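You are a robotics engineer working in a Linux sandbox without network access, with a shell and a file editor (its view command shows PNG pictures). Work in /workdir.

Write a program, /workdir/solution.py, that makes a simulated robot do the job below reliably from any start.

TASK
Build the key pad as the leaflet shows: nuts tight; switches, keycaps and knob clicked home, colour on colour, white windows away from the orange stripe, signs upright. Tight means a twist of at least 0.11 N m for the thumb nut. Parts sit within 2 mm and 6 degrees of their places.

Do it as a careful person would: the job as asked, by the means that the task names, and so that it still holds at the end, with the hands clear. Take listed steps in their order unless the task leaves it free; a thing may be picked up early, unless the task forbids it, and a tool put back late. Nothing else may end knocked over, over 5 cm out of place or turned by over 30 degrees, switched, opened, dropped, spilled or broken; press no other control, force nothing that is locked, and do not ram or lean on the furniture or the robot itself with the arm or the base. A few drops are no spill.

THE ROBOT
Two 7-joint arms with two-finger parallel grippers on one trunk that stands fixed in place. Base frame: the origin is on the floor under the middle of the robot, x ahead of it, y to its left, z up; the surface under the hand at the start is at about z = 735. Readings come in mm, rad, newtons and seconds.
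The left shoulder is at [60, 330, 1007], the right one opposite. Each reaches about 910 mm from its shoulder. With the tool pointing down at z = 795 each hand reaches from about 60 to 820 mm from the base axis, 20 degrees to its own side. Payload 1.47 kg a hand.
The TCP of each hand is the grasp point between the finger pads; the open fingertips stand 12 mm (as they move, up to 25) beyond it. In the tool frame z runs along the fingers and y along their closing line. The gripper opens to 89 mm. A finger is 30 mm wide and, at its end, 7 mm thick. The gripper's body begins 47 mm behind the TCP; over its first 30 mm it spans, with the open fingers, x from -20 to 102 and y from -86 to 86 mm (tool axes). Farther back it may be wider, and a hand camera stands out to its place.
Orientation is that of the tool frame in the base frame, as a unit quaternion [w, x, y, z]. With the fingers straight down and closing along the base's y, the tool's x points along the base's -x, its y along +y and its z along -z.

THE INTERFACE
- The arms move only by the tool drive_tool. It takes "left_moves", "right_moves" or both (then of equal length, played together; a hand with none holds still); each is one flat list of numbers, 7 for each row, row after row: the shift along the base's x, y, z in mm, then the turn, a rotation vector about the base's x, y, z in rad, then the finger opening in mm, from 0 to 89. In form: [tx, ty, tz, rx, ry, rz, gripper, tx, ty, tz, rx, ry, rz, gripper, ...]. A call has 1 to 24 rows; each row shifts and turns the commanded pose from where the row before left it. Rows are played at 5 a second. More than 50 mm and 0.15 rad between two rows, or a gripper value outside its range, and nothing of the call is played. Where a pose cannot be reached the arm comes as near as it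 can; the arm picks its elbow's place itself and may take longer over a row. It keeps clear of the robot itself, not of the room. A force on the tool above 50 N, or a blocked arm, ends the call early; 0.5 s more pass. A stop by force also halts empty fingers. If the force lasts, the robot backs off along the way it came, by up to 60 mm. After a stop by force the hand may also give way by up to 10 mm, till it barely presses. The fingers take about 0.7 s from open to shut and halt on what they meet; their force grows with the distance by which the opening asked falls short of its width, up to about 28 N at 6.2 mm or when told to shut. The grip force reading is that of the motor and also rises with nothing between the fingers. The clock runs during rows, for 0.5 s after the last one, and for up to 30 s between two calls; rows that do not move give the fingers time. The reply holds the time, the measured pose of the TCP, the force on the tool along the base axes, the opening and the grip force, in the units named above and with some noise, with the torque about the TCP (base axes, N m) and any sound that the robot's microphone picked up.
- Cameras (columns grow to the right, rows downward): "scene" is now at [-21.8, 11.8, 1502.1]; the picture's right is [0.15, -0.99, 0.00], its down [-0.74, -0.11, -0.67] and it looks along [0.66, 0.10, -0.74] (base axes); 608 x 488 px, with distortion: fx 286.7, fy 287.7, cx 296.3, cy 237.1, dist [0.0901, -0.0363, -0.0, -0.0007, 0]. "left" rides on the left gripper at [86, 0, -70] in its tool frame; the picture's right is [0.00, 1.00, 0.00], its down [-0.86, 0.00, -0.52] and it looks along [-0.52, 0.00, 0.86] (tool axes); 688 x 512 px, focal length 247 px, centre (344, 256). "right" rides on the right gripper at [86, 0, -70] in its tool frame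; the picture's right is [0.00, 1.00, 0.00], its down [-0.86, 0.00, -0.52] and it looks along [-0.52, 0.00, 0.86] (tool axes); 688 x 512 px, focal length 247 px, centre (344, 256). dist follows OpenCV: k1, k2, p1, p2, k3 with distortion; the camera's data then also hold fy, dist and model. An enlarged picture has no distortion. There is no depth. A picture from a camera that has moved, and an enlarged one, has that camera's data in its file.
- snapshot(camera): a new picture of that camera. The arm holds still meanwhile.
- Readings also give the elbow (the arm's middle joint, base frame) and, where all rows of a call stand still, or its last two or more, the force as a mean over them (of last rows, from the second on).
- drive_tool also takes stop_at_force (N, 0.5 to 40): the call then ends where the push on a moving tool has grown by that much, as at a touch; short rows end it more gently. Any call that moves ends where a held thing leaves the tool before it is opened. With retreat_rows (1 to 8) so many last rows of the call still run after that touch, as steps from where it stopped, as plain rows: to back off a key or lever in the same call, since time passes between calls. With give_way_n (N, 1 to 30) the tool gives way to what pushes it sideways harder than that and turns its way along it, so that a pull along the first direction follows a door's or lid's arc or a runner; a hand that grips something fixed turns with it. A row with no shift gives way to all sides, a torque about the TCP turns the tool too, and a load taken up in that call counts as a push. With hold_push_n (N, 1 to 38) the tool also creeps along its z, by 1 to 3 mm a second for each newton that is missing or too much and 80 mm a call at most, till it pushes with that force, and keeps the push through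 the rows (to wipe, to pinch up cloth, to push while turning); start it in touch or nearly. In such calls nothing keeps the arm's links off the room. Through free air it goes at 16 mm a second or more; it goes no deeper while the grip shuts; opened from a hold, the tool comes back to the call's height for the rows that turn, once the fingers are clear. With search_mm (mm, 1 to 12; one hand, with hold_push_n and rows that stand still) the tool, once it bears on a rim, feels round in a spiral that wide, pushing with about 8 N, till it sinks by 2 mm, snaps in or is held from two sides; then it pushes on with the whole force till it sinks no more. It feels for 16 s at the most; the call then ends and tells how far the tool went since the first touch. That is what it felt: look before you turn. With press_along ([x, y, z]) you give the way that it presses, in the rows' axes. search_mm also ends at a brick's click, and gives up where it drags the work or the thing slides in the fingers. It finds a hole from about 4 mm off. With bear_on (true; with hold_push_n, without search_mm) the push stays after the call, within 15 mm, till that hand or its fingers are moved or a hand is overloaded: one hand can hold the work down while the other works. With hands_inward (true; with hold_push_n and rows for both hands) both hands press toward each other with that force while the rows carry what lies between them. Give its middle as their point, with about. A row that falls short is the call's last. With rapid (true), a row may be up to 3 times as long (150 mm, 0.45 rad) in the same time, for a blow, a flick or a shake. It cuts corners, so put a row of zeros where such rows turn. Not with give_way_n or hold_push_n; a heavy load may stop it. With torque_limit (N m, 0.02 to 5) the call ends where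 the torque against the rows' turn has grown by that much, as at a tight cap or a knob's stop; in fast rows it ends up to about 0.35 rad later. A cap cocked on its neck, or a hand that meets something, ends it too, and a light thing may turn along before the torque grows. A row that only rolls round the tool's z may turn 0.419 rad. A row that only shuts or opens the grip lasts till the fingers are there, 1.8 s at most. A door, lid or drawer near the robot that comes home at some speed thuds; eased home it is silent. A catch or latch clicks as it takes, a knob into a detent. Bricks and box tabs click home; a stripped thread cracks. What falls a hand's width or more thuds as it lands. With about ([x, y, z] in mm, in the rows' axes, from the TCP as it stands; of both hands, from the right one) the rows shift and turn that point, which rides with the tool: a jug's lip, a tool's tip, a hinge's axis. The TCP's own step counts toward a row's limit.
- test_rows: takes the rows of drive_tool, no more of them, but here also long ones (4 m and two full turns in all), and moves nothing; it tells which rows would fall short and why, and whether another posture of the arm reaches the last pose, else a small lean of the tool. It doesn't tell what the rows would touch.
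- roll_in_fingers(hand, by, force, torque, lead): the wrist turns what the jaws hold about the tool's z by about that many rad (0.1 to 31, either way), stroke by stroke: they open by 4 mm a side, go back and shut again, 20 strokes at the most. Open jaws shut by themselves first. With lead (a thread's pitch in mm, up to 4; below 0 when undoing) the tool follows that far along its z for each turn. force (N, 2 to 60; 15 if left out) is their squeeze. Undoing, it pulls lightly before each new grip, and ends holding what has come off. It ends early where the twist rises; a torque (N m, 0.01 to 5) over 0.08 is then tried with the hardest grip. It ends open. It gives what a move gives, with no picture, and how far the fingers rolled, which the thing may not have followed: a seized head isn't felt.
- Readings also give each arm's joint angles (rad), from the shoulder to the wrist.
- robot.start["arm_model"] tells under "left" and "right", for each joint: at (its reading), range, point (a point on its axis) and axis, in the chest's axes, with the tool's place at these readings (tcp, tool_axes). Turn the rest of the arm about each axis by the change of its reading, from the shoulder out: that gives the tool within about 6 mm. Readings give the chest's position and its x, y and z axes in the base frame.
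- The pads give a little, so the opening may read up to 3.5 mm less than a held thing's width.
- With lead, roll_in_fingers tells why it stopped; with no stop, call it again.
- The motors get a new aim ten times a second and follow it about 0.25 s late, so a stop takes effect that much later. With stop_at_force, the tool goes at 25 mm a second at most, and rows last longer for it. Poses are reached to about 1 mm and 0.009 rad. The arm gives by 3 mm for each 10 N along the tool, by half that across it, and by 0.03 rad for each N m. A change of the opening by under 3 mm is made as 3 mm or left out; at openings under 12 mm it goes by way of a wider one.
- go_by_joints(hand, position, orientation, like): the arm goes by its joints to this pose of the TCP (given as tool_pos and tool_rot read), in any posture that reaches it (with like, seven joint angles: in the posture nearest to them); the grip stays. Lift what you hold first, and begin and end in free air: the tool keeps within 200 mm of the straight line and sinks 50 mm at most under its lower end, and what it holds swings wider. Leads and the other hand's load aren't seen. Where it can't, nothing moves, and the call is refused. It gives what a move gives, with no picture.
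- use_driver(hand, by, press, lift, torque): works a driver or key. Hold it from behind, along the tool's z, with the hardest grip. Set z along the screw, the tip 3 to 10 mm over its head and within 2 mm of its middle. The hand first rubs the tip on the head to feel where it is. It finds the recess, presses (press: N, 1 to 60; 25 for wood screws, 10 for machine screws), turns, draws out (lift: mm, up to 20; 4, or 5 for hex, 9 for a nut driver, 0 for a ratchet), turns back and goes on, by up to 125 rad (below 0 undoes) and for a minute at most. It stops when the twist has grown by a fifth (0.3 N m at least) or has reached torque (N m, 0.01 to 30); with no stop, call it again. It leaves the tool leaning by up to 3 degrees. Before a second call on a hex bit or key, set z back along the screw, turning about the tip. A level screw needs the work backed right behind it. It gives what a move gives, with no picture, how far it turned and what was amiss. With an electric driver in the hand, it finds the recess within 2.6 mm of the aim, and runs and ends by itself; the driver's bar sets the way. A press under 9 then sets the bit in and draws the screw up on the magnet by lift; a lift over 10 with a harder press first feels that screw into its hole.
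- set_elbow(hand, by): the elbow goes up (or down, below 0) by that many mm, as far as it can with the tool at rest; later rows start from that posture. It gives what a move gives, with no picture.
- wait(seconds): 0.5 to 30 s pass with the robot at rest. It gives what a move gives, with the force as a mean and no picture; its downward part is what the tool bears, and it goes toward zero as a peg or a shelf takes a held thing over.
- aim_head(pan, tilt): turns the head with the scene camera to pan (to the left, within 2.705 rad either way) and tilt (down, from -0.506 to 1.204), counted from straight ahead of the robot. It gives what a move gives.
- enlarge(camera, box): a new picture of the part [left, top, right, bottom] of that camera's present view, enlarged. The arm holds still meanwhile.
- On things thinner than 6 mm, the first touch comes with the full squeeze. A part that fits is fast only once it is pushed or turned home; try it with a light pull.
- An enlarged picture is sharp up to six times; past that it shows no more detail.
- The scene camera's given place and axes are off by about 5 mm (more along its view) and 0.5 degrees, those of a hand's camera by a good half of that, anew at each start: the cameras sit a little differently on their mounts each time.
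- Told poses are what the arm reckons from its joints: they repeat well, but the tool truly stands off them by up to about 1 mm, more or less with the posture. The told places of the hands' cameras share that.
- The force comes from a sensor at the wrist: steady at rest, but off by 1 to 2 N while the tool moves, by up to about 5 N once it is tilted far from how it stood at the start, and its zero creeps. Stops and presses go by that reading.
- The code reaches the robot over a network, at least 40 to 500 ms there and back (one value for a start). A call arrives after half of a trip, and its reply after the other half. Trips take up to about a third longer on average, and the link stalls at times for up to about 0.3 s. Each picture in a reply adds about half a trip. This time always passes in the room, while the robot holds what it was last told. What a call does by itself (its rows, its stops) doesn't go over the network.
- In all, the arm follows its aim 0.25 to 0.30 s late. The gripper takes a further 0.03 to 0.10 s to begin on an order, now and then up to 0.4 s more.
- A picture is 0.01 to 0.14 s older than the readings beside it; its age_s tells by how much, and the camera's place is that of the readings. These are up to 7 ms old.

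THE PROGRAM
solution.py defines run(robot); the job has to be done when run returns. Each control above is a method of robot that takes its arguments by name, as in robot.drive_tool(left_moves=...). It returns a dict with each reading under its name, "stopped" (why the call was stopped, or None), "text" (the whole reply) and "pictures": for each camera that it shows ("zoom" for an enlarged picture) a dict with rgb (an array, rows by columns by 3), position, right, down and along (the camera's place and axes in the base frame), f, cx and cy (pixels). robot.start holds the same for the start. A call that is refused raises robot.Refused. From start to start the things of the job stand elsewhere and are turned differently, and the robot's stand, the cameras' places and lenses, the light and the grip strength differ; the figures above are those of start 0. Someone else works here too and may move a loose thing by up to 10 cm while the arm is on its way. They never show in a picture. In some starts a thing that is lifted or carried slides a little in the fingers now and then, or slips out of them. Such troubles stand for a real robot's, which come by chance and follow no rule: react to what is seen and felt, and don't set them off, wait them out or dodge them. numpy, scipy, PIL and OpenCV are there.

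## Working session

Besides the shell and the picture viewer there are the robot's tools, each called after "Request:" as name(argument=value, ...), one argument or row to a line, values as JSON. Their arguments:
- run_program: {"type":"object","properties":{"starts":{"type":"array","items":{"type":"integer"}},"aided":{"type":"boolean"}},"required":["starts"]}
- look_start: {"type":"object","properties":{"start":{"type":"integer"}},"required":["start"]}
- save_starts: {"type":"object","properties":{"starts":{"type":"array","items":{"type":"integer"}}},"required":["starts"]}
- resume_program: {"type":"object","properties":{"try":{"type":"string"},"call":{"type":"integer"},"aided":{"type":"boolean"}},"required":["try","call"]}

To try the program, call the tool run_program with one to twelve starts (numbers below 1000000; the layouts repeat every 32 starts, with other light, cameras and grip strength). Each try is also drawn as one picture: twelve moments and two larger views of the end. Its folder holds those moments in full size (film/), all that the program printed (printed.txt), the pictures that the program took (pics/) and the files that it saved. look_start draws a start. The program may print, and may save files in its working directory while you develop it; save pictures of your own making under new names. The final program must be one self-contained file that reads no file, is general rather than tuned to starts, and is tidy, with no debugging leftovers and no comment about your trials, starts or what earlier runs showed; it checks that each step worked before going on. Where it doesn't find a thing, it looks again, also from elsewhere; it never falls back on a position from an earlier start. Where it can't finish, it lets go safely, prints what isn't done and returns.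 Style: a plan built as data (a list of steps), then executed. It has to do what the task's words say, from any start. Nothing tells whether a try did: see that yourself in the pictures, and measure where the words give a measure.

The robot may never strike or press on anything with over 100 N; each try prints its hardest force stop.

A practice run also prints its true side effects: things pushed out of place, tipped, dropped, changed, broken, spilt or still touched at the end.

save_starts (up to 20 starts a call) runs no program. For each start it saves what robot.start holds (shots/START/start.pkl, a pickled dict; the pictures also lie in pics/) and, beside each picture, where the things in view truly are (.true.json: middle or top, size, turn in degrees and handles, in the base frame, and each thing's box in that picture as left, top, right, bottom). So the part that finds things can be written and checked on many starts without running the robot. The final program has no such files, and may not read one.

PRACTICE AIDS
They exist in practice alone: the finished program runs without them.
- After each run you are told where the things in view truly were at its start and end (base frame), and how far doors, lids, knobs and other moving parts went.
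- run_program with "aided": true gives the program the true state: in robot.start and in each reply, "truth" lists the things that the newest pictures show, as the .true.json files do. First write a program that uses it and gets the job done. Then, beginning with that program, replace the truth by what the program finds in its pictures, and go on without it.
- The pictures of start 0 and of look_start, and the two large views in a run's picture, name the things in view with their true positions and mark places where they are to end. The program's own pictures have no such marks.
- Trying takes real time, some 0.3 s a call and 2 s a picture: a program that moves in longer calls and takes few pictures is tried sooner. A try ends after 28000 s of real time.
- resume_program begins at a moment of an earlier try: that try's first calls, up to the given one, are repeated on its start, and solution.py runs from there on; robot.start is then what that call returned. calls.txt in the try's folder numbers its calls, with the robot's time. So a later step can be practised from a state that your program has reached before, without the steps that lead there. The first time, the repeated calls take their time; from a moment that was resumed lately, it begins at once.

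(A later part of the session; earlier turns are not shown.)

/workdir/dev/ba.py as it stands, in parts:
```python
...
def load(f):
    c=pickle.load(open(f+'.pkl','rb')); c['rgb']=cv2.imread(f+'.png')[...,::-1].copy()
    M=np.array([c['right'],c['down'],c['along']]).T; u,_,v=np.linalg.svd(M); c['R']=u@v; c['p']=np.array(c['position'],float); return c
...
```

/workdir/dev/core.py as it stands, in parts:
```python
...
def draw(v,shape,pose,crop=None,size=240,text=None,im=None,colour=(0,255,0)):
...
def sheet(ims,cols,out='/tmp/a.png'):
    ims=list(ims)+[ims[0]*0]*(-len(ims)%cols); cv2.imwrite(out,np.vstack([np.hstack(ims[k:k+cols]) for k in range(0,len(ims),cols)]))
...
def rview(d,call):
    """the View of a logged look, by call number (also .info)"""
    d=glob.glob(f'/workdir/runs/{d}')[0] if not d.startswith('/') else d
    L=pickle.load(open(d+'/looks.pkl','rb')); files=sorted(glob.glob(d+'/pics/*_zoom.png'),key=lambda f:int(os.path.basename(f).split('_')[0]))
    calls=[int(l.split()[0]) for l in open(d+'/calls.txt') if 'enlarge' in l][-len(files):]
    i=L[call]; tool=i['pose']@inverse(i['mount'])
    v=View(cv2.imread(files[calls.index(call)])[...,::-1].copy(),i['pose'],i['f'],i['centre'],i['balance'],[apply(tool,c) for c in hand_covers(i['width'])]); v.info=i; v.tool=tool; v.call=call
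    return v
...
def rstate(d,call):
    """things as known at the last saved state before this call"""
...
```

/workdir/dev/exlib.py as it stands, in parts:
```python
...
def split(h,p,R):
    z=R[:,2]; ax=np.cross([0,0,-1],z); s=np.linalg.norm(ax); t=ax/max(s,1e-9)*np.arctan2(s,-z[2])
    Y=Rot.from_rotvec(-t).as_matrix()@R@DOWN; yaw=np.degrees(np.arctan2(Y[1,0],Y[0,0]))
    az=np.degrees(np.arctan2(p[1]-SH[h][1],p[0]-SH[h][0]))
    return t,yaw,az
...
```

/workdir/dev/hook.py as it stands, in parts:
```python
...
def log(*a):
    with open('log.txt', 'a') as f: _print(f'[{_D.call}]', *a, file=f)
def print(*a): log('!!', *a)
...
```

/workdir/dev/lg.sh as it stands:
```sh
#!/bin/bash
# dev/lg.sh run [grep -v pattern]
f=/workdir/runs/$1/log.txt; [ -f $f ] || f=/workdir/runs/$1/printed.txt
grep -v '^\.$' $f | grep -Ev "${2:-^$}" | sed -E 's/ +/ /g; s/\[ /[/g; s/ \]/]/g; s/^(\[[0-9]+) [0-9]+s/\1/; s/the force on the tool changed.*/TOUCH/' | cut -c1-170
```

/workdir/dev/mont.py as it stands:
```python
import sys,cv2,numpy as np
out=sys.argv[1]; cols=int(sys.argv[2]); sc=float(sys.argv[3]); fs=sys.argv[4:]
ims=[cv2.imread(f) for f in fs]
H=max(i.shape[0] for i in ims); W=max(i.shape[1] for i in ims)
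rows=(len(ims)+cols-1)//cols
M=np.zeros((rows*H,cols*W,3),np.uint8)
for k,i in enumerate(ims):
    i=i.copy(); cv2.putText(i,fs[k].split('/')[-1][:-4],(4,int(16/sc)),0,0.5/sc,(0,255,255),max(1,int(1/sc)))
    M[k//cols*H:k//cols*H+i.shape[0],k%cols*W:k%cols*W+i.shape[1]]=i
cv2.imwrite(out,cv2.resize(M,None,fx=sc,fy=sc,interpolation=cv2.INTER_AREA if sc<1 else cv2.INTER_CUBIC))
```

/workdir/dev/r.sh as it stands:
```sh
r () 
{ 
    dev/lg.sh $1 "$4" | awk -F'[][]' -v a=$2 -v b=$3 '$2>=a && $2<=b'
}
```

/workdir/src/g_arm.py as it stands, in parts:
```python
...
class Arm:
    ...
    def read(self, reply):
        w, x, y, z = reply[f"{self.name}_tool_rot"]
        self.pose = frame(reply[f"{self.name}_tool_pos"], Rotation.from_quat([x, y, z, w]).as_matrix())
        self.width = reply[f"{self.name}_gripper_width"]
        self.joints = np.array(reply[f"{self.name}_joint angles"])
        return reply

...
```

```bash
cd /workdir && cat > dev/capg.py <<'EOF'
import sys,re,glob
for d in sorted(glob.glob(f'/workdir/runs/{sys.argv[1]}*/log.txt')):
    t=open(d).read(); parts=re.split(r'\[(\d+)\] ==== STEP \d+ (.*)\n',t); out=[]
    for name,b in zip(parts[2::3],parts[3::3]):
        if sys.argv[2] in name:
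            out.append(name[:2]+':'+','.join(f'{w}/{float(a.split()[0]):.0f}/{float(a.split()[2]):.0f}' for w,a in re.findall(r'grasp worth (\S+) .*? at \[(.*?)\]',b)))
    if out: print(d.split('/')[3][4:],' '.join(out))
EOF
python dev/capg.py 021 keycap;  python dev/capg.py 019 keycap
```

```text
start11 gr:99/0/26 ye:90/2/30 or:98/8/27 re:90/0/30 pi:98/-0/27 pu:91/-2/29 bl:77/0/34
start13 gr:98/0/26 ye:76/-0/35,66/7/35,76/0/35
start14 gr:80/12/30 ye:37/9/26,98/-6/26,98/-6/26 or:86/12/31 re:89/-0/30 pi:100/0/27 pu:80/8/31 bl:88/13/28
start15 gr:99/0/26 ye:76/-0/34 or:97/6/27 re:88/0/30,91/0/30 pi:87/12/28 pu:98/7/27 bl:96/6/27
start35 gr:89/-7/30 ye:97/6/27 or:98/6/26 re:89/-0/30 pi:88/-11/26 pu:98/6/27 bl:88/-9/29
start7 gr:88/8/30 ye:98/-7/27 or:98/-7/27 re:89/-3/28 pi:99/0/27 pu:98/6/27 bl:76/2/35
start8 gr:99/-0/27 ye:76/-0/34
start9 gr:99/0/27 ye:97/-7/26,98/-6/27,95/6/26 or:98/-7/26 re:88/-1/30 pi:98/0/27 pu:98/7/26,94/6/27 bl:88/-9/30
start0 gr:99/-0/26 ye:97/-7/27 or:98/-6/27 re:88/-3/31 pi:99/0/27 pu:98/6/26 bl:95/5/27
start2 gr:96/0/26,99/0/27 ye:93/6/27 or:97/5/27 re:38/9/26,90/-2/30 pi:99/4/27 pu:89/7/27 bl:73/3/35,65/-1/33
start3 gr:88/-6/30 ye:98/6/26 or:99/6/26 re:91/-0/30 pi:87/13/27 pu:97/6/27 bl:87/-6/31
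start4 gr:99/0/26 ye:98/-7/27 or:97/-7/27 re:37/10/27,90/6/28 pi:77/-0/35 pu:91/-0/30 bl:77/-10/28
start6 gr:100/-0/27 ye:79/8/31 or:77/-1/35 re:90/1/30 pi:98/0/27 pu:98/-6/27 bl:96/-7/27
```

```bash
cd /workdir && sed -n 60,154p src/b_shape.py; python dev/capg.py 021 " switch" | cut -c1-260
```

```text
        self.solids.append((np.vstack(rings), np.vstack(planes), PAINTS.index(paint), flat))
        return self

    def slab(self, outline, low, high, paint, weight=1.0):
        return self.solid([(outline, low), (outline, high)], paint, weight)

    def block(self, rings, paint, at=(0, 0), weight=1.0):
        return self.solid([(rectangle(*at, size, size), z) for size, z in rings], paint, weight)

    def barrel(self, rings, paint, at=(0, 0), sides=24, weight=1.0):
        return self.solid([(circle(*at, size, sides), z) for size, z in rings], paint, weight)

    def mark(self, outline, z, paint, weight=1.0):
        return self.solid([(outline, z - 0.02), (outline, z + 0.02)], paint, weight, flat=True)

    def add(self, other, pose, edges=True):
        axes = pose[:3, :3].T
        for s in other.samples if edges else ():
            self.samples.append(np.r_[apply(pose, s[:3]), (s[3:12].reshape(3, 3) @ axes).ravel(), s[12:]])
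        for corners, planes, paint, flat in other.solids:
            normals = planes[:, :3] @ axes
            self.solids.append((apply(pose, corners), np.c_[normals, planes[:, 3] + normals @ pose[:3, 3]], paint, flat))
        return self

    def done(self):
        s = np.array(self.samples).reshape(-1, 14)
        self.points, self.tangents, self.left, self.right = s[:, 0:3], s[:, 3:6], s[:, 6:9], s[:, 9:12]
        self.smooth, self.weights = s[:, 12] > 0, s[:, 13]
        self.corners = np.vstack([solid[0] for solid in self.solids])
        self.middle = (self.corners.min(0) + self.corners.max(0)) / 2
        self.radius = np.linalg.norm(self.corners - self.middle, axis=1).max()
        self.fine = self.radius < 30
        self.aspects = {}
        return self

    def cast(self, starts, way):
        """How far along parallel rays the first surface lies, and its paint."""
        depth, paints = np.full(len(starts), np.inf), np.zeros(len(starts), int)
        for _, planes, paint, _ in self.solids:
            enter, leave = pierce(planes, starts, way)
            hit = (enter < leave) & (enter <= depth + 1e-6)
            depth[hit], paints[hit] = enter[hit], paint
        return depth, paints

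    def look(self, sight, count):
        """Even samples of the look from a direction, as rows: a point from the middle, its paint, 1 for a hit.

        Samples beside the shape carry its main paint.
        """
        disc = spiral(np.sqrt((np.arange(count) + 0.5) / count), np.zeros(count))
        starts = 1.1 * self.radius * disc @ rot(swing(UP, sight)).T
        depth, paints = self.cast(starts + self.middle, -sight)
        hit = np.isfinite(depth)
        return np.c_[starts - np.outer(np.where(hit, depth, 0), sight), np.where(hit, paints, self.paint), hit]

    def aspect(self, index):
        """The look from one of the ASPECTS, and some of the edge points in it with their tangents."""
        if index not in self.aspects:
            seen = self.seen_edges(self.middle + 3000 * ASPECTS[index])
            share = np.cumsum(self.weights[seen])
            seen = seen[np.searchsorted(share, (np.arange(100) + 0.5) / 100 * share[-1])]
            self.aspects[index] = (self.look(ASPECTS[index], 260 if self.fine else 900).astype(np.float32),
                                   np.c_[self.points[seen] - self.middle, self.tangents[seen]].astype(np.float32))
        return self.aspects[index]

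    @cached_property
    def face(self):
        """Points on the face that bears the last mark, and their shades at each quarter turn of the shape."""
        height = self.solids[-1][0][:, 2].max()
        points = raised(np.array(list(product(np.arange(-17, 18) * 0.3, repeat=2))), height)
        casts = [self.cast(points @ rot_z(90.0 * k) + 20 * UP, -UP) for k in range(4)]
        on = np.abs(casts[0][0] - 20) < 0.1
        return points[on], np.array([1.0 * (paints == LIGHT) - (paints == DARK) for _, paints in casts])[:, on]

    def holds(self, point):
        """Whether the point lies well inside one of the broad solids."""
        ring = point + raised(circle(0, 0, 10, 4), 0)
        return any(np.all(ring @ planes[:, :3].T < planes[:, 3] - 0.7) for _, planes, _, _ in self.solids)

    def hides(self, points, eye):
        hidden = np.zeros(len(points), bool)
        for _, planes, _, flat in self.solids:
            if not flat:
                enter, leave = pierce(planes - [0, 0, 0, 0.06], points, eye - points)
                hidden |= np.maximum(enter, 0) < np.minimum(leave, 1)
        return hidden

    def seen_edges(self, eye):
        sight = unit(eye - self.points)
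        a, b = np.sum(sight * self.left, 1), np.sum(sight * self.right, 1)
        facing = np.where(self.smooth, (a > 0) != (b > 0), np.maximum(a, b) > 0.02)
        index = np.flatnonzero(facing & (np.abs(np.sum(sight * self.tangents, 1)) < 0.94))
        return index[~self.hides(self.points[index], eye)]


start11 gr:16/-10/23,85/-7/25 ye:-24/-0/28,60/-7/27 or:91/-6/23 re:78/-2/28 pi:84/-0/28 pu:86/-4/27 bl:90/10/23
start13 gr:16/-10/23,87/-10/23 ye:11/-11/22,66/-9/23,91/5/24 or:16/-9/23,82/-13/23 re:14/-7/24,66/-10/22,84/-2/23,83/-12/23 pi:59/11/29 pu:82/8/23 bl:13/-9/23,64/-9/23,91/-6/24
start14 gr:86/-8/27 ye:84/-4/28 or:41/8/28,91/-6/23 re:2/-10/23,60/-10/23,87/0/23 pi:44/-9/29,70/0/23,93/0/23 pu:17/-10/23,66/-8/23,92/-5/23 bl:7/0/28,87/-7/24
start15 gr:58/13/29 ye:83/-13/25 or:91/6/23 re:76/2/29,14/-13/23,66/7/23,85/-0/24 pi:45/-12/26,92/-0/23 pu:81/-13/25 bl:85/-1/28
start35 gr:1/-6/29,19/-11/23,88/-9/24 ye:46/-5/29,92/5/23 or:5/-8/28,68/0/29,91/6/23 re:55/-12/23,85/8/24 pi:-7/-13/21,48/-12/26,70/0/23,93/0/23 pu:91/5/23,66/0/28,66/-0/28 bl:9/-8/23,66/-11/22,92/6/23
start7 gr:77/0/28 ye:8/-12/25,65/-10/23,90/-5/23 or:72/-8/29 re:9/-10/24,65/-8/23,85/-5/24 pi:-29/-9/24,81/-12/23 pu:-8/-7/28,76/-7/28 bl:48/-8/25,16/-12/23,66/1/28
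start8 gr:87/6/23 ye:90/-6/23 or:11/-9/23,19/-10/23,83/-12/25 re:33/-10/22,85/-5/23 pi:76/12/22,75/-12/24 pu:91/6/23 bl:1/-10/22,18/-12/23,66/-8/23,89/6/23
start9 gr:2/-10/22,19/-10/23,88/-7/24 ye:18/-10/23,66/-10/23,87/5/27 or:44/-9/29,91/6/23 re:51/13/23,85/5/23 pi:92/0/23 pu:81/-10/23 bl:-18/-10/27,82/-10/23
```

```bash
cd /workdir && for s in 7 8 9 11 13 14 15 35; do grep '!!' runs/021_start$s/log.txt | grep -v "test drag" | grep -v "yellow keycap: it was not" | sed -E "s/^/$s /; s/!! [a-z ]+: //" | cut -c1-150 | head -8; done; ls runs/021_start8/ov | awk -F_ '$1>=885 && $1<=1098' | tr '\n' ' '
```

```text
7 [93] the board does not go into its place
7 [136] the board does not go into its place
8 [600] the fingers met something on the way to the pink switch
8 [896] the yellow keycap has slipped out
8 [905] the yellow keycap is not where it was
8 [947] the yellow keycap is not where it was
8 [1089] there is no way for the right hand
8 [1097] there is no way for the right hand
8 [1107] there is no way for the left hand
8 [1251] the knob is not where it was
9 [177] the left nut does not get tight
9 [885] the yellow keycap does not go into its place
9 [937] the yellow keycap does not go into its place
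9 [1207] the purple keycap does not go into its place
11 [385] the left hand had no grasp on the yellow switch
11 [400] the left hand had no grasp on the yellow switch
11 [415] the left hand had no grasp on the yellow switch
13 [688] the red switch does not go into its place
13 [977] the fingers did not close on the yellow keycap
13 [993] the fingers did not close on the yellow keycap
13 [1031] the yellow keycap has slipped out
13 [1178] the yellow keycap is not where it was
14 [53] the left hand was stopped: stopped in row 9 (left hand): the held thing left the tool; the commanded pose is now the measured one
14 [145] the plate does not go into its place
14 [189] the plate does not go into its place
14 [267] the plate does not go into its place
14 [1180] the yellow keycap does not go into its place
15 [466] the left hand was stopped: stopped in row 5 (left hand): the held thing left the tool; the commanded pose is now the measured one
15 [853] the red keycap is no longer there
35 [744] the left hand was stopped: stopped in row 10 (left hand): the held thing left the tool; the commanded pose is now the measured one
35 [754] the purple switch is not where it was
35 [840] there is no way for the left hand
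35 [853] the left hand had no grasp on the knob
35 [868] the right hand had no grasp on the knob
35 [915] the fingers met something on the way to the purple switch
0885_hov.jpg 0890_hand.jpg 0893_hand.jpg 0893_host.jpg 0895_hand.jpg 0895_host.jpg 0902_loc.jpg 0905_loc.jpg 0944_loc.jpg 0947_loc.jpg 1086_loc.jpg 1089_loc.jpg 1094_loc.jpg 1097_loc.jpg 
```

```bash
cd /workdir && rm -f /tmp/a.png; o=runs/021_start8/ov; python dev/mont.py /tmp/a.png 4 0.9 $o/0890_hand.jpg $o/0895_hand.jpg $o/0902_loc.jpg $o/0905_loc.jpg $o/1086_loc.jpg $o/1089_loc.jpg runs/021_start13/ov/1016_hand.jpg runs/021_start13/ov/1021_hand.jpg; . dev/r.sh; r 021_start35 738 925 'state|refit' | cut -c1-140
```

```text
[742] in hand w15.7 s1.61/1.62 known [-0.6 0.1 0.7] [-1. -0.1 0.9]
[744] drive {} [449.1, 109.9, 830.4] F [0.9, 0.4, -0.6] w 5.1 the held thing left the tool; t
[744] !! purple switch: the left hand was stopped: stopped in row 10 (left hand): the held thing left the tool; the commanded pose is now th
[754] locate purple switch l s-0.07 TURN? [511.8 69.8 761.6] t92 y-153 moved [63.6 -35.1 17.2] | err [-73.6 -32.6 2.3] true t110 y-115.0
[754] !! purple switch: the purple switch is not where it was
[788] survey; missing []
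[794] locate purple switch r s1.64 TURN? [522.9 138.6 743.2] t110 y65 moved [0.4 -0.3 2.2] | err [-0.7 0.5 0.7] true t110 y-115.0
[794] nudge purple switch [522.9 138.6 742.6] t110 y65 [-17.3 -10. 0.]
[798] drive {'hold_push_n': 5, 'press_along': [0, 0, -1]} [505.3, 127.2, 776.7] F [-0.1, -1.7, 4.6] w 0.0 
[799] !! purple switch: test drag
[834] survey; missing []
[840] locate knob l s0.71 known [384.4 -143.3 747.8] t81 y-111 moved [-16.6 1.3 1.9] 
[840] nudge knob [384.4 -143.3 747.8] t81 y-111 [-0. -20. 0.]
[840] !! purple switch: there is no way for the left hand
[848] locate knob l s0.56 known [365.3 -124.6 755.2] t104 y-12 moved [-10.7 10. 3.9] 
[848] nudge knob [365.3 -124.6 755.2] t104 y-12 [-20. 0. 0.]
[852] drive {'hold_push_n': 5, 'press_along': [0, 0, -1]} [353.6, -125.0, 782.4] F [0.7, 0.0, 0.1] w 0.0 
[853] !! purple switch: the left hand had no grasp on the knob
[863] locate knob r s0.51 known [426.1 -107.5 761.8] t137 y-84 moved [46.5 17.2 2.4] 
[863] nudge knob [426.1 -107.5 761.8] t137 y-84 [20. 0. 0.]
[867] drive {'hold_push_n': 5, 'press_along': [0, 0, -1]} [440.2, -107.5, 785.8] F [-2.1, -0.4, 4.0] w 0.0 
[868] !! purple switch: the right hand had no grasp on the knob
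[903] survey; missing []
[909] locate purple switch l s1.88 known [500.2 142. 742.2] t35 y-131 moved [0.6 -0.6 1.8] | err [-0.2 -0.4 0.3] true t35 y-131.0
[910] grasp worth 66 w16+10 lean 27 rel 8 at [0. 0. 28.] strain 0.21 roll -107 way 1
[913] hover e0.89 shift [-0.1 0. -0.1]
[915] drive {'stop_at_force': 5} [512.8, 131.4, 773.2] F [0.2, 0.6, 0.9] w 25.6 TOUCH
[915] !! purple switch: the fingers met something on the way to the purple switch
[924] locate purple switch l s1.95 known [500.7 142.7 742.2] t35 y-130 moved [0.5 0.7 0.3] | err [0.3 0.3 0.3] true t35 y-131.0
[925] grasp worth 66 w16+10 lean 27 rel 8 at [-0. -0. 28.2] strain 0.21 roll 73 way 1
```

View /tmp/a.png

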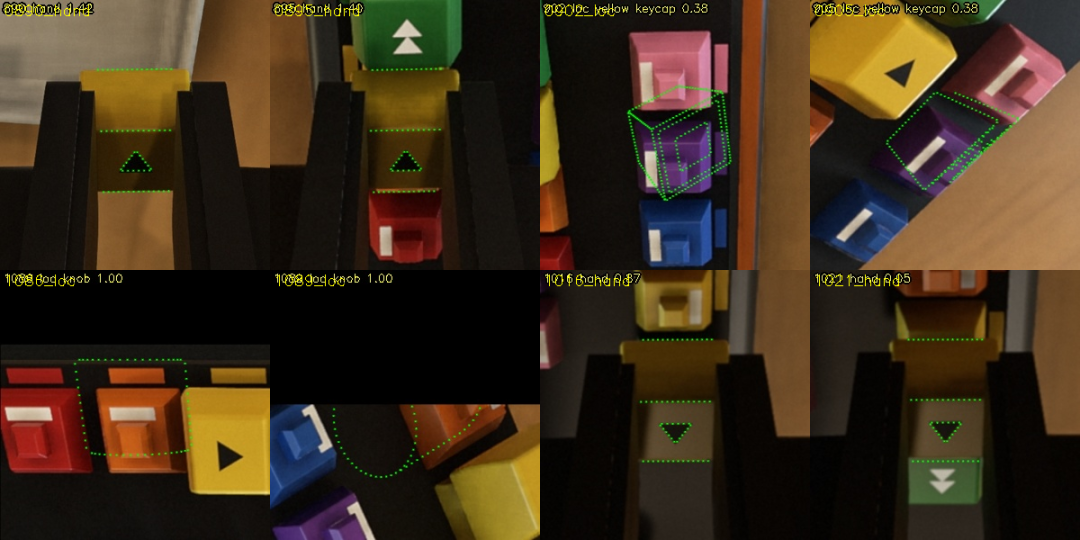

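```bash
cd /workdir && . dev/r.sh; r 021_start9 860 886 'state' | cut -c1-125; echo; r 021_start9 1184 1208 'state|refit' | cut -c1-125; echo;  r 021_start14 1155 1181 'state|refit' | cut -c1-125
```

```text
[860] drive {'stop_at_force': 5} [417.9, 10.7, 795.3] F [1.0, 2.3, 1.5] w 17.9 TOUCH
[862] in hand w17.9 s-0.35/-0.17 known PRIOR [0. 0. 0.] [0. 0. 0.]
[862] refit base e[0.77, 0.78] [-0. 0. -0.1] dyaw -0.2 z 734.3
[864] in hand w17.9 s-0.30/-0.16 known PRIOR [0. 0. 0.] [0. 0. 0.]
[864] refit base e[0.78, 0.78] [0.2 -0.1 0.] dyaw 0.1 z 734.3
[866] in hand w17.9 s-0.36/-0.26 known PRIOR [0. 0. 0.] [0. 0. 0.]
[866] refit base e[0.77, 0.77] [-0.1 0.2 -0.2] dyaw -0.0 z 734.1
[868] in hand w17.9 s-0.28/0.13 known PRIOR [0. 0. 0.] [0. 0. 0.]
[868] refit base e[0.78, 0.78] [0.2 -0.2 0.4] dyaw 0.1 z 734.5
[870] in hand w17.9 s-0.32/-0.16 known PRIOR [0. 0. 0.] [0. 0. 0.]
[870] refit base e[0.76, 0.76] [-0.4 0.1 -0.2] dyaw -0.1 z 734.3
[871] lined up [-1.3 -0.1 7.] rise 0.0
[872] drive {'stop_at_force': 5} [417.6, 11.3, 795.3] F [1.0, -0.9, 2.2] w 17.9 TOUCH
[874] in hand w17.9 s-0.32/-0.16 known PRIOR [0. 0. 0.] [0. 0. 0.]
[874] refit base e[0.78, 0.78] [0.1 -0.1 0.1] dyaw -0.0 z 734.3
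[876] in hand w17.9 s-0.28/-0.15 known PRIOR [0. 0. 0.] [0. 0. 0.]
[876] refit base e[0.77, 0.77] [0. -0.1 -0.1] dyaw -0.0 z 734.3
[878] in hand w17.9 s-0.28/-0.04 known PRIOR [0. 0. 0.] [0. 0. 0.]
[878] refit base e[0.77, 0.77] [0. 0. -0.] dyaw 0.0 z 734.3
[880] in hand w17.9 s-0.33/-0.27 known PRIOR [0. 0. 0.] [0. 0. 0.]
[880] refit base e[0.78, 0.78] [0.2 0.1 0.2] dyaw 0.1 z 734.4
[882] in hand w17.9 s-0.32/-0.21 known PRIOR [0. 0. 0.] [0. 0. 0.]
[882] refit base e[0.77, 0.77] [-0.1 -0.4 -0.1] dyaw -0.1 z 734.4
[883] lined up [0.3 0.1 7.5] rise 0.0
[884] drive {'stop_at_force': 5} [417.7, 9.3, 799.6] F [1.2, 0.9, 1.6] w 17.9 TOUCH
[885] !! yellow keycap: the yellow keycap does not go into its place

[1185] in hand w17.9 s1.51/1.50 known [0.8 -0.2 0.4] [1.2 0.4 1.1]
[1187] in hand w17.9 s1.46/1.51 known [1.2 -0. 0.1] [0.3 1. 0.2]
[1187] lined up [0.5 0.1 7.7] rise 0.0
[1188] drive {'stop_at_force': 5} [386.2, 22.9, 795.5] F [1.4, -1.0, 2.0] w 17.9 TOUCH
[1190] in hand w17.9 s1.54/1.54 known [0.4 0.2 0.9] [-0.4 0.4 -0.7]
[1192] in hand w17.9 s1.44/1.51 known [-0.8 -0.2 1.6] [1.7 -2.8 0.1]
[1194] in hand w17.9 s1.47/1.48 known [0.5 -0.1 0.3] [0.4 -1.5 0.5]
[1194] lined up [1.3 0.1 7.9] rise 0.0
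[1195] drive {'stop_at_force': 5} [387.4, 23.3, 798.5] F [1.2, -0.6, 2.4] w 17.9 TOUCH
[1197] in hand w17.9 s1.44/1.45 known [0.7 -0. -0.2] [-0.3 -2.6 0.5]
[1199] in hand w17.9 s1.54/1.57 known [1.5 -0.1 -0.6] [1. -0.8 0.2]
[1201] in hand w17.9 s1.54/1.55 known [0.9 -0. 0.2] [0.4 -0.4 0.2]
[1203] in hand w17.9 s1.55/1.55 known [0.8 -0.1 0.5] [0.3 1. 0.5]
[1205] in hand w17.9 s1.53/1.53 known [0.7 -0.3 0.5] [2.1 0.3 1.9]
[1205] lined up [-1.3 0.4 7.] rise 0.0
[1206] drive {'stop_at_force': 5} [386.1, 24.9, 798.0] F [1.5, -0.2, 2.4] w 17.9 TOUCH
[1207] !! purple keycap: the purple keycap does not go into its place

[1155] hover e0.67 shift [0.1 0.7 -0.1]
[1160] in hand w18.0 s0.24/0.25 known PRIOR [0. 0. 0.] [0. 0. 0.]
[1163] in hand w18.0 s0.10/0.25 known PRIOR [0. 0. 0.] [0. 0. 0.]
[1165] in hand w18.0 s0.09/0.20 known PRIOR [0. 0. 0.] [0. 0. 0.]
[1165] lined up [-0.1 0. 7.1] rise 0.0
[1166] drive {'stop_at_force': 5} [438.6, 40.1, 794.8] F [0.3, 0.7, 0.9] w 18.0 TOUCH
[1168] in hand w18.0 s0.07/0.27 known PRIOR [0. 0. 0.] [0. 0. 0.]
[1168] lined up [0.1 0. 6.7] rise 0.0
[1169] drive {'stop_at_force': 5} [438.4, 39.7, 794.8] F [0.4, 1.1, 0.2] w 18.0 TOUCH
[1171] in hand w18.0 s0.15/0.28 known PRIOR [0. 0. 0.] [0. 0. 0.]
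[1171] lined up [-0.8 -0. 6.8] rise 0.0
[1172] drive {'stop_at_force': 5} [438.5, 39.6, 794.9] F [0.3, -0.2, 0.6] w 18.0 TOUCH
[1174] in hand w18.0 s0.17/0.46 known PRIOR [0. 0. 0.] [0. 0. 0.]
[1176] in hand w18.0 s0.05/0.21 known PRIOR [0. 0. 0.] [0. 0. 0.]
[1178] in hand w18.0 s0.04/0.20 known PRIOR [0. 0. 0.] [0. 0. 0.]
[1178] lined up [0.4 -0.1 7.3] rise 0.0
[1179] drive {'stop_at_force': 5} [438.2, 38.9, 799.1] F [0.7, 2.8, 0.2] w 18.0 TOUCH
[1180] !! yellow keycap: the yellow keycap does not go into its place
```

```bash
cd /workdir && rm -f /tmp/a.png; . dev/r.sh; r 021_start9 1165 1184 'state|refit' | cut -c1-135;  r 021_start9 1208 1250 'state|refit' | cut -c1-135; OMP_NUM_THREADS=1 python - <<'EOF'
exec(open('dev/core.py').read())
ims=[]
for d,c in(('021_start9',864),('021_start14',1165),('021_start9',1187),('021_start9',1194)):
    v=rview(d,c); T=rstate(d,c); t=T[v.info['load']]
    im=draw(v,t.shape,v.tool@v.info['grip'],text=f'{d} {c}'); 
    ims.append(cv2.resize(im,None,fx=.8,fy=.8,interpolation=cv2.INTER_AREA))
sheet(ims,2)
EOF
```

```text
[1165] locate purple keycap r s1.61 known [549.3 -110.3 739.4] t1 y-86 moved [0.5 0.1 0.2] 
[1166] grasp worth 98 w18+10 lean 1 rel 1 at [7.4 -0. 26.5] strain 0.20 roll -111 way 1
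[1168] hover e0.64 shift [-0.2 -0.3 -0.]
[1173] in hand w17.9 s1.57/1.60 known [-0.2 0. 1.4] [0.3 -1.3 0.3]
[1176] in hand w17.9 s1.54/1.54 known [0.7 0.1 0.6] [-0.3 1.1 -0.2]
[1178] in hand w17.9 s1.49/1.48 known [-0.2 -0.1 1.3] [1.4 -1.1 1.6]
[1180] in hand w17.9 s1.55/1.55 known [0.8 -0. 0.4] [0.2 0.2 0.4]
[1182] in hand w17.9 s1.50/1.53 known [0.9 -0.2 0.3] [0.7 0.8 1.]
[1182] lined up [-0.5 0.1 6.9] rise 0.0
[1183] drive {'stop_at_force': 5} [386.1, 22.8, 795.4] F [1.4, -1.2, 2.3] w 17.9 TOUCH
[1213] lined up [0.4 0.1 5.4] rise 0.0
[1214] drive {'stop_at_force': 5} [462.8, -232.4, 762.6] F [1.6, -0.4, 2.1] w 17.9 TOUCH
[1214] lowered on table [460. -240.1 735.1] t1 y-105 [-0. 0.7 0.8]
[1224] locate purple keycap l s1.71 known [460. -240. 735.] t2 y-105 moved [-0.9 0.1 -0.9] 
[1225] grasp worth 94 w18+10 lean 2 rel 1 at [5.9 -0. 27.] strain 0.79 roll -51 way 1
[1227] hover e0.68 shift [0.5 0.2 0.5]
[1232] in hand w17.9 s1.61/1.65 known [-0.6 0.1 1.] [-2.2 1.9 -0.6]
[1235] in hand w17.9 s1.56/1.58 known [-0.3 0.1 0.6] [-1.9 2.3 -0.5]
[1237] in hand w17.9 s1.57/1.55 known [0.4 -0.1 -0.5] [-1.4 1.5 0.4]
[1239] in hand w17.9 s1.57/1.57 known [0.6 -0.1 -0.7] [-1.1 1.8 0.4]
[1239] lined up [-0.1 0.6 7.3] rise 0.0
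[1240] drive {'stop_at_force': 5} [385.3, 21.5, 795.9] F [-1.5, -1.6, 1.9] w 17.9 TOUCH
[1242] in hand w17.9 s1.59/1.61 known [-0.1 -0. 0.4] [-1.2 2.4 0.1]
[1244] in hand w17.9 s1.55/1.58 known [0.3 -0.2 0.1] [0. 2.9 0.3]
[1246] in hand w17.9 s1.56/1.56 known [1. -0.2 -0.6] [-0.4 3.5 0.9]
[1248] in hand w17.9 s1.55/1.55 known [0.3 -0.3 0.] [0.5 2.7 1.]
[1250] in hand w17.9 s1.56/1.54 known [0.7 -0.3 -0.4] [0.7 3.3 1.2]
```

View /tmp/a.png

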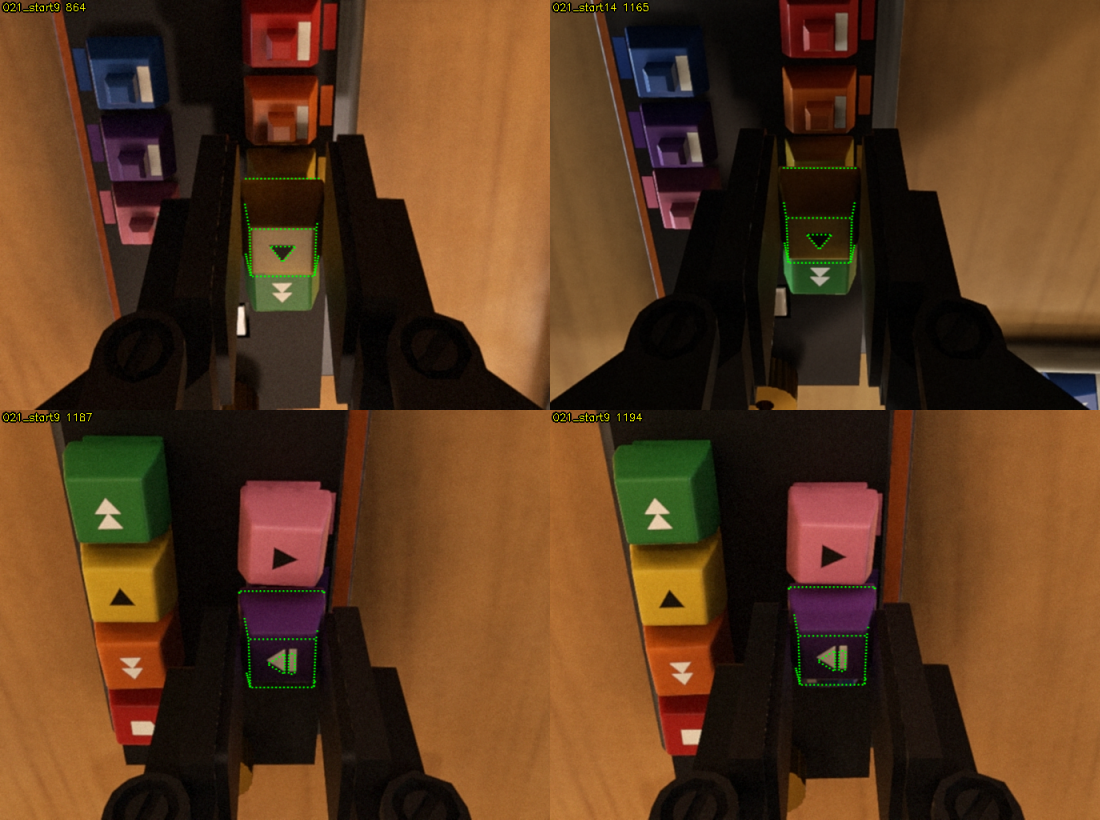

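```bash
cd /workdir && cat > dev/lows.py <<'EOF'
import sys,re,glob,collections
H=collections.defaultdict(list); O=collections.defaultdict(list); P=collections.defaultdict(list)
for d in sorted(sum((glob.glob(f'/workdir/runs/{a}*/log.txt') for a in sys.argv[1:]),[])):
    t=open(d).read(); parts=re.split(r'\[(\d+)\] ==== STEP \d+ (.*)\n',t)
    for name,b in zip(parts[2::3],parts[3::3]):
        k=name.split()[-1]
        H[k]+=[float(a.split()[2]) for a in re.findall(r'lowered on base \[(.*?)\]',b)]
        o=[[float(x) for x in a.split()] for a in re.findall(r'OFFSET \[(.*?)\]',b)]
        if o and 'FAILED' not in b: O[k].append(o[-1]); P[k]+=o[-2:-1]
import numpy as np
np.set_printoptions(precision=1,suppress=True)
for k in H:
    if H[k]: print(k,len(H[k]),'lowered',np.percentile(H[k],[0,10,50,90,100]),'final above',np.percentile(np.array(O[k])[:,1],[0,10,50,90,100]),'aside max',np.max(O[k],0)[[0,2]],'before',np.percentile(np.array(P[k])[:,1],[0,10,50,90,100]) if P[k] else '')
EOF
python dev/lows.py 019 021; . dev/r.sh; r 021_start7 62 94 'state|refit' | cut -c1-135; r 021_start7 160 200 'state|refit|in hand' | cut -c1-175
```

```text
board 19 lowered [-1.1 -0.7 -0.5  7.4 11. ] final above [-0.7 -0.6 -0.2  1.1  2.4] aside max [1.7 4. ] before [5.9 6.1 6.8 7.  7. ]
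plate 17 lowered [-0.8 -0.6  0.4  1.8  7.9] final above [-1.2 -1.  -0.4 -0.   1.2] aside max [1.5 1.7] before [5.1 5.1 5.1 5.1 5.1]
nut 32 lowered [4.  4.3 4.8 5.6 5.9] final above [-0.3 -0.   0.5  0.9  1.2] aside max [1.2 1.8] before [0.4 4.6 5.2 5.6 6.5]
switch 94 lowered [0.3 1.4 2.9 4.2 5.4] final above [-0.4  0.2  0.6  1.1  1.8] aside max [0.9 2.9] before [1.2 1.5 1.9 2.3 2.9]
keycap 79 lowered [-0.2 -0.   1.2  1.9  2.2] final above [-0.4  0.   0.6  1.1  1.8] aside max [1.3 5.5] before [0.9 1.2 1.7 2.4 3.3]
knob 11 lowered [-0.4 -0.4  2.9  8.3  8.4] final above [-1.1 -0.7 -0.1  0.3  0.5] aside max [1.3 1.7] before [0.5 0.7 0.9 1.3 1.4]
[63] locate base l s1.35 known [421.1 -0.2 733.6] t0 y-90 moved [0.5 -0.1 0.2] | err [0.1 -0.2 -1.3] true t0 y-90.0
[63] ==== STEP 1 board
[69] locate board l s1.39 known [814.5 362.4 749.1] t1 y-99 moved [-0.2 0.7 -0.2] | err [-0.4 -0.6 -2.1] true t0 y-99.0
[70] grasp worth 68 w6+14 lean 20 rel 21 at [-3.9 -43. 32.6] strain 0.61 roll -8 way 1
[72] hover e0.80 shift [-0.9 -0. -0.5]
[77] in hand w6.0 s1.13/1.13 known [-1.5 0.2 0.1] [1. 1.1 -1.8]
[81] in hand w6.0 s1.11/1.15 known [-3.2 0.1 -0.7] [1.4 1.6 -4.6]
[82] lined up [-0.4 -0.2 19.] rise 0.0
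[83] drive {'stop_at_force': 5} [415.7, -46.0, 800.3] F [-0.1, 0.2, 0.7] w 6.0 TOUCH
[86] lined up [0.1 0.4 19.4] rise 0.0
[87] drive {'stop_at_force': 5} [414.7, -45.6, 800.0] F [0.1, 0.1, 0.2] w 6.0 TOUCH
[88] lined up [-0.3 0.6 19.4] rise 0.0
[89] drive {'stop_at_force': 5} [415.7, -45.6, 800.1] F [0.3, 0.0, 0.3] w 6.0 TOUCH
[91] lined up [0.2 -1.4 20.] rise 0.0
[92] drive {'stop_at_force': 5} [414.3, -45.9, 800.0] F [0.2, -0.1, 0.4] w 6.0 TOUCH
[93] !! board: the board does not go into its place
[164] lined up [0.3 0. 18.8] rise 0.0
[165] drive {'stop_at_force': 5} [420.9, -45.0, 799.5] F [0.4, 0.8, 0.2] w 6.0 TOUCH
[167] lined up [0.3 -0.2 18.1] rise 0.0
[168] drive {'stop_at_force': 5} [419.7, -44.1, 790.6] F [0.8, -0.3, 1.7] w 6.5 TOUCH
[168] lowered on base [-1.4 -0.4 4.1]
[180] locate board l s1.41 known [423. -1.3 760.7] t6 y-92 moved [2.1 -1.5 1.7] OFFSET [1.1 5.9 6.4] | err [-1.3 -0.2 -1.6] true t7 y-92.0
[181] grasp worth 98 w56+14 lean 6 rel 0 at [-0.3 0. 17.6] strain -0.39 roll -49 way 1
[183] hover e0.77 shift [0.1 0.6 -0.1]
[192] lined up [-0.3 -0.5 19.3] rise 0.0
[193] lowered on base [-0.2 0.5 -0.6]
```

```bash
cd /workdir && . dev/r.sh; r 021_start7 94 166 'state|drive|lined' | cut -c1-135; echo; r 021_start14 112 315 'state|drive|lined|hover' | cut -c1-150
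```

```text
[98] lowered on table [459.9 239.9 735.3] t1 y-60 [1.2 0.5 -1.8]
[104] UNWIND left [2.4 0.8 -2.7 2.6 0.3 1.3 -1.1] -> [-0.2 -0.7 -0. 2.6 -0. 1.2 -0.8]
[110] locate board l s1.25 known [458. 238.3 732.6] t1 y-55 moved [-3.1 -0.9 -0.9] | err [-1.1 -0.7 -2.6] true t0 y-55.0
[111] grasp worth 75 w6+14 lean 0 rel 0 at [0.1 -43. 32.8] strain -0.17 roll 52 way 1
[113] hover e0.77 shift [-0. -1. 0.5]
[118] in hand w6.0 s1.01/1.01 known [0.8 0.1 -0.2] [0.2 -1. 0.3]
[121] in hand w6.0 s0.99/0.99 known [0.4 -0.1 -0.2] [-0.1 -0.8 0.3]
[121] refit base e[0.83, 0.83] [-0.1 0.1 0.] dyaw -0.3 z 734.9
[136] !! board: the board does not go into its place
[141] lowered on table [460.1 240. 735.2] t0 y-60 [0.3 0.4 -2.]
[152] locate board r s1.28 known [463.4 241.7 733.8] t0 y-64 moved [3. 1.7 0.6] | err [-0.6 -0.3 -1.4] true t0 y-64.0
[153] grasp worth 73 w6+14 lean 5 rel 5 at [-1.3 -43. 32.9] strain 0.59 roll -26 way 1
[155] hover e0.81 shift [-0.1 0.1 0.1]
[160] in hand w6.0 s1.08/1.08 known [0.4 -0.1 0.4] [-0.4 -0. 0.3]
[163] in hand w6.0 s1.05/1.05 known [1. -0.1 0.] [-0.4 0.2 2.6]
[163] refit base e[0.8, 0.8] [0.2 0.7 -0.] dyaw -0.3 z 734.9

[113] refit base e[0.74, 0.71] [-0.7 -0.1 -0.3] dyaw 0.3 z 734.5
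[113] locate board l s1.42 known [420.8 28.1 753.9] t1 y-90 moved [-0.2 -0.8 0.1] OFFSET [0.9 -0.4 0.8] | err [-0.4 0.2 -1.3] true t0 y-90.0
[113] ==== STEP 2 plate
[121] locate plate r s1.34 known [669. -179.2 749.3] t0 y-92 moved [-0.9 0.1 -0.7] | err [-0. -0.2 -1.2] true t0 y-92.0
[122] grasp worth 96 w56+14 lean 0 rel 0 at [0.2 0. 21.5] strain 0.36 roll 74 way 1
[129] in hand w55.9 s0.94/0.94 known [0.1 -0.1 0.3] [0.1 0.2 0.]
[132] in hand w55.9 s0.94/0.94 known [0.1 -0. 0.3] [0.4 0.3 -0.]
[132] refit base e[0.5, 0.6] [1.1 -0.9 -0.] dyaw 0.1 z 734.5
[145] !! plate: the plate does not go into its place
[152] lowered on table [560. 30. 735.4] t0 y-105 [-0.2 -0.2 -0.9]
[162] locate plate l s1.40 known [559.9 31.1 734.1] t1 y-105 moved [0.1 0.8 -0.4] | err [-0.1 0.1 -0.4] true t0 y-105.0
[163] grasp worth 95 w56+14 lean 1 rel 0 at [-1.6 0. 22.3] strain 0.10 roll 106 way 1
[170] in hand w55.9 s1.00/1.00 known [0. -0.1 -0.1] [0.6 0.1 -0.3]
[173] in hand w55.9 s1.02/1.02 known [0. -0.1 -0.2] [0.7 0.2 -0.3]
[173] refit base e[0.65, 0.65] [0.3 0. 0.2] dyaw 0.2 z 734.7
[189] !! plate: the plate does not go into its place
[195] lowered on table [400. 480. 735.2] t0 y-45 [0.6 -0. -1.2]
[206] locate plate l s1.45 known [399.9 480.2 733.9] t1 y-45 moved [-0.5 0.7 -0.] | err [-0.1 0.2 -0.7] true t0 y-45.0
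[207] grasp worth 95 w56+14 lean 0 rel 0 at [1.5 0. 22.1] strain 0.33 roll -69 way 1
[214] in hand w55.9 s1.00/1.00 known [-0.6 -0. -0.] [-0.2 -0.1 0.]
[218] in hand w55.9 s0.96/0.96 known [-0.6 0. -0.2] [-0.5 0.1 0.1]
[218] refit base e[0.65, 0.66] [-0.3 0.4 0.2] dyaw -0.7 z 734.9
[231] lowered on base [-0.6 0.3 7.9]
[243] refit base e[0.67, 0.67] [-0.4 0.3 0.1] dyaw 0.1 z 734.9
[243] locate plate r s1.32 known [421.8 29.3 761.6] t5 y-90 moved [-0.1 -0.1 -2.7] OFFSET [0.6 5.1 4.6] | err [-0.2 0.1 -1.] true t4 y-90.0
[244] grasp worth 96 w56+14 lean 5 rel 0 at [-1.6 0. 21.3] strain -0.57 roll 45 way 1
[251] in hand w55.9 s0.97/0.97 known [0.1 -0.1 0.2] [-0.4 -0.1 0.3]
[254] in hand w55.9 s0.96/0.96 known [0.1 -0. 0.3] [-0.3 -0.1 0.3]
[254] refit base e[0.6, 0.6] [0.7 -0.6 -0.4] dyaw 0.5 z 734.6
[267] !! plate: the plate does not go into its place
[274] lowered on table [560. 30. 736.4] t0 y-105 [-0.2 0. -0.9]
[308] survey; missing []
```

```bash
cd /workdir && . dev/r.sh; for a in "132 145" "173 189" "218 231" "254 267" "308 345"; do r 021_start14 $a 'state|hover|refit|in hand|grasp' | sed "s/drive {'stop_at_force': 5}//; s/rise 0.0//; s/w 55.9//" | cut -c1-110 | tr '\n' ' '; echo; echo; done; OMP_NUM_THREADS=1 python - <<'EOF'
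import pickle
T=pickle.load(open('runs/021_start14/truth.pkl','rb'))
for c in sorted(T):
    if 128<c<145 or 214<c<232:
        print(c,[(t['name'][-5:],t['centre'],t['yaw'],t['tilt']) for t in T[c] if t['name'] in('key pad base','switch plate')])
EOF
```

```text
[133] lined up [0.4 0.1 17.4] rise 0.4 [134]  [421.2, 28.3, 788.5] F [-0.1, -0.3, 0.3]  TOUCH [136] lined up [0.1 -0. 17.2] rise 0.4 [137]  [421.7, 28.8, 788.5] F [-0.1, 0.0, 0.5]  TOUCH [140] lined up [-1.1 0.4 17.6] rise 0.4 [141]  [422.5, 29.3, 788.9] F [-0.1, -0.1, -0.1]  TOUCH [143] lined up [0.5 -0.1 17.3] rise 0.4 [144]  [421.6, 28.3, 788.8] F [0.0, -0.1, 0.5]  TOUCH [145] !! plate: the plate does not go into its place 

[176] lined up [-0.1 0.2 17.3]  [177]  [421.3, 30.3, 790.6] F [-0.3, -0.4, 0.0]  TOUCH [180] lined up [0.1 0.5 18.4]  [181]  [422.0, 29.2, 790.5] F [-0.2, 0.1, -0.1]  TOUCH [184] lined up [-0.7 0.2 17.1]  [185]  [421.9, 30.1, 790.4] F [-0.8, -0.6, -0.4]  TOUCH [187] lined up [0.7 -0.3 18.5]  [188]  [421.5, 29.0, 790.3] F [0.0, -0.2, 0.1]  TOUCH [189] !! plate: the plate does not go into its place 

[219] lined up [0. 0.3 17.6]  [220]  [421.8, 29.6, 790.4] F [-0.1, 0.4, 0.0]  TOUCH [222] lined up [0.1 0.2 17.5]  [223]  [420.8, 29.6, 789.7] F [0.2, -0.6, -0.8]  TOUCH [226] lined up [1.3 -0.5 16.7]  [227]  [421.4, 28.0, 791.1] F [-0.1, -0.5, 0.2]  TOUCH [230] lined up [-1.4 0.2 16.9]  [231]  [421.8, 30.8, 787.6] F [-0.2, -0.3, -0.7]  TOUCH [231] lowered on base [-0.6 0.3 7.9] 

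[256] lined up [0.2 0. 18.1] rise 1.4 [257]  [422.5, 29.5, 788.1] F [0.3, -0.2, 0.7]  TOUCH [259] lined up [-0.3 -0.2 17.9] rise 1.4 [260]  [421.2, 30.1, 787.2] F [0.2, -0.8, 0.3]  TOUCH [261] lined up [-0.6 0.2 18.3] rise 1.4 [262]  [422.2, 30.6, 787.9] F [0.6, -0.1, 0.5]  TOUCH [265] lined up [0.8 -0.1 18.1] rise 1.4 [266]  [421.5, 29.8, 787.4] F [-0.1, -0.3, 0.1]  TOUCH [267] !! plate: the plate does not go into its place 

[308] survey; missing [] [316] locate plate l s1.44 known [560.7 30.7 733.7] t1 y-105 moved [-1.2 0. 0.] | err [-0.3 -0.3 -0.8] true t0 [332] lined up [0.1 0.8 17.9]  [333]  [421.4, 31.0, 790.7] F [0.3, 0.0, 0.1]  TOUCH [336] lined up [-0.4 0.2 17.8]  [337] lowered on base [-0.1 -0.4 -0.8] 

129 [(' base', [421.0, 29.0, 752.0], -90.0, 0), ('plate', [669.0, -180.0, 788.0], -92.0, 0)]
130 [(' base', [421.0, 29.0, 752.0], -90.0, 0), ('plate', [669.0, -180.0, 788.0], -92.0, 0)]
131 [(' base', [421.0, 29.0, 752.0], -90.0, 0), ('plate', [497.0, 31.0, 797.0], -90.0, 0)]
132 [(' base', [421.0, 29.0, 752.0], -90.0, 0), ('plate', [497.0, 31.0, 797.0], -90.0, 0)]
133 [(' base', [421.0, 29.0, 752.0], -90.0, 0), ('plate', [422.0, 29.0, 778.0], -89.0, 0)]
134 [(' base', [421.0, 29.0, 752.0], -90.0, 0), ('plate', [422.0, 29.0, 771.0], -89.0, 0)]
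135 [(' base', [421.0, 29.0, 752.0], -90.0, 0), ('plate', [422.0, 28.0, 777.0], -89.0, 0)]
136 [(' base', [421.0, 29.0, 752.0], -90.0, 0), ('plate', [422.0, 29.0, 777.0], -90.0, 0)]
137 [(' base', [421.0, 29.0, 752.0], -90.0, 0), ('plate', [422.0, 30.0, 771.0], -90.0, 0)]
138 [(' base', [421.0, 29.0, 752.0], -90.0, 0), ('plate', [422.0, 28.0, 777.0], -90.0, 0)]
139 [(' base', [421.0, 29.0, 752.0], -90.0, 0), ('plate', [422.0, 31.0, 777.0], -90.0, 0)]
140 [(' base', [421.0, 29.0, 752.0], -90.0, 0), ('plate', [422.0, 30.0, 778.0], -89.0, 0)]
141 [(' base', [421.0, 29.0, 752.0], -90.0, 0), ('plate', [423.0, 30.0, 771.0], -89.0, 0)]
142 [(' base', [421.0, 29.0, 752.0], -90.0, 0), ('plate', [422.0, 29.0, 778.0], -89.0, 0)]
143 [(' base', [421.0, 29.0, 752.0], -90.0, 0), ('plate', [422.0, 29.0, 777.0], -89.0, 0)]
144 [(' base', [421.0, 29.0, 752.0], -90.0, 0), ('plate', [422.0, 29.0, 771.0], -89.0, 0)]
215 [(' base', [421.0, 29.0, 752.0], -90.0, 0), ('plate', [400.0, 480.0, 771.0], -45.0, 0)]
216 [(' base', [421.0, 29.0, 752.0], -90.0, 0), ('plate', [497.0, 28.0, 797.0], -89.0, 1)]
217 [(' base', [421.0, 29.0, 752.0], -90.0, 0), ('plate', [496.0, 28.0, 797.0], -89.0, 1)]
218 [(' base', [421.0, 29.0, 752.0], -90.0, 0), ('plate', [496.0, 28.0, 797.0], -89.0, 1)]
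219 [(' base', [421.0, 29.0, 752.0], -90.0, 0), ('plate', [422.0, 28.0, 777.0], -90.0, 0)]
220 [(' base', [421.0, 29.0, 752.0], -90.0, 0), ('plate', [422.0, 28.0, 771.0], -90.0, 0)]
221 [(' base', [421.0, 29.0, 752.0], -90.0, 0), ('plate', [422.0, 27.0, 778.0], -90.0, 0)]
222 [(' base', [421.0, 29.0, 752.0], -90.0, 0), ('plate', [422.0, 29.0, 777.0], -90.0, 0)]
223 [(' base', [421.0, 29.0, 752.0], -90.0, 0), ('plate', [421.0, 28.0, 770.0], -90.0, 0)]
224 [(' base', [421.0, 29.0, 752.0], -90.0, 0), ('plate', [422.0, 30.0, 777.0], -90.0, 0)]
225 [(' base', [421.0, 29.0, 752.0], -90.0, 0), ('plate', [423.0, 27.0, 778.0], -90.0, 0)]
226 [(' base', [421.0, 29.0, 752.0], -90.0, 0), ('plate', [421.0, 27.0, 777.0], -90.0, 0)]
227 [(' base', [421.0, 29.0, 752.0], -90.0, 0), ('plate', [422.0, 26.0, 771.0], -90.0, 0)]
228 [(' base', [421.0, 29.0, 752.0], -90.0, 0), ('plate', [421.0, 28.0, 776.0], -90.0, 0)]
229 [(' base', [421.0, 29.0, 752.0], -90.0, 0), ('plate', [421.0, 30.0, 778.0], -90.0, 0)]
230 [(' base', [421.0, 29.0, 752.0], -90.0, 0), ('plate', [422.0, 30.0, 777.0], -90.0, 0)]
231 [(' base', [421.0, 29.0, 752.0], -90.0, 0), ('plate', [422.0, 29.0, 768.0], -90.0, 3)]
```

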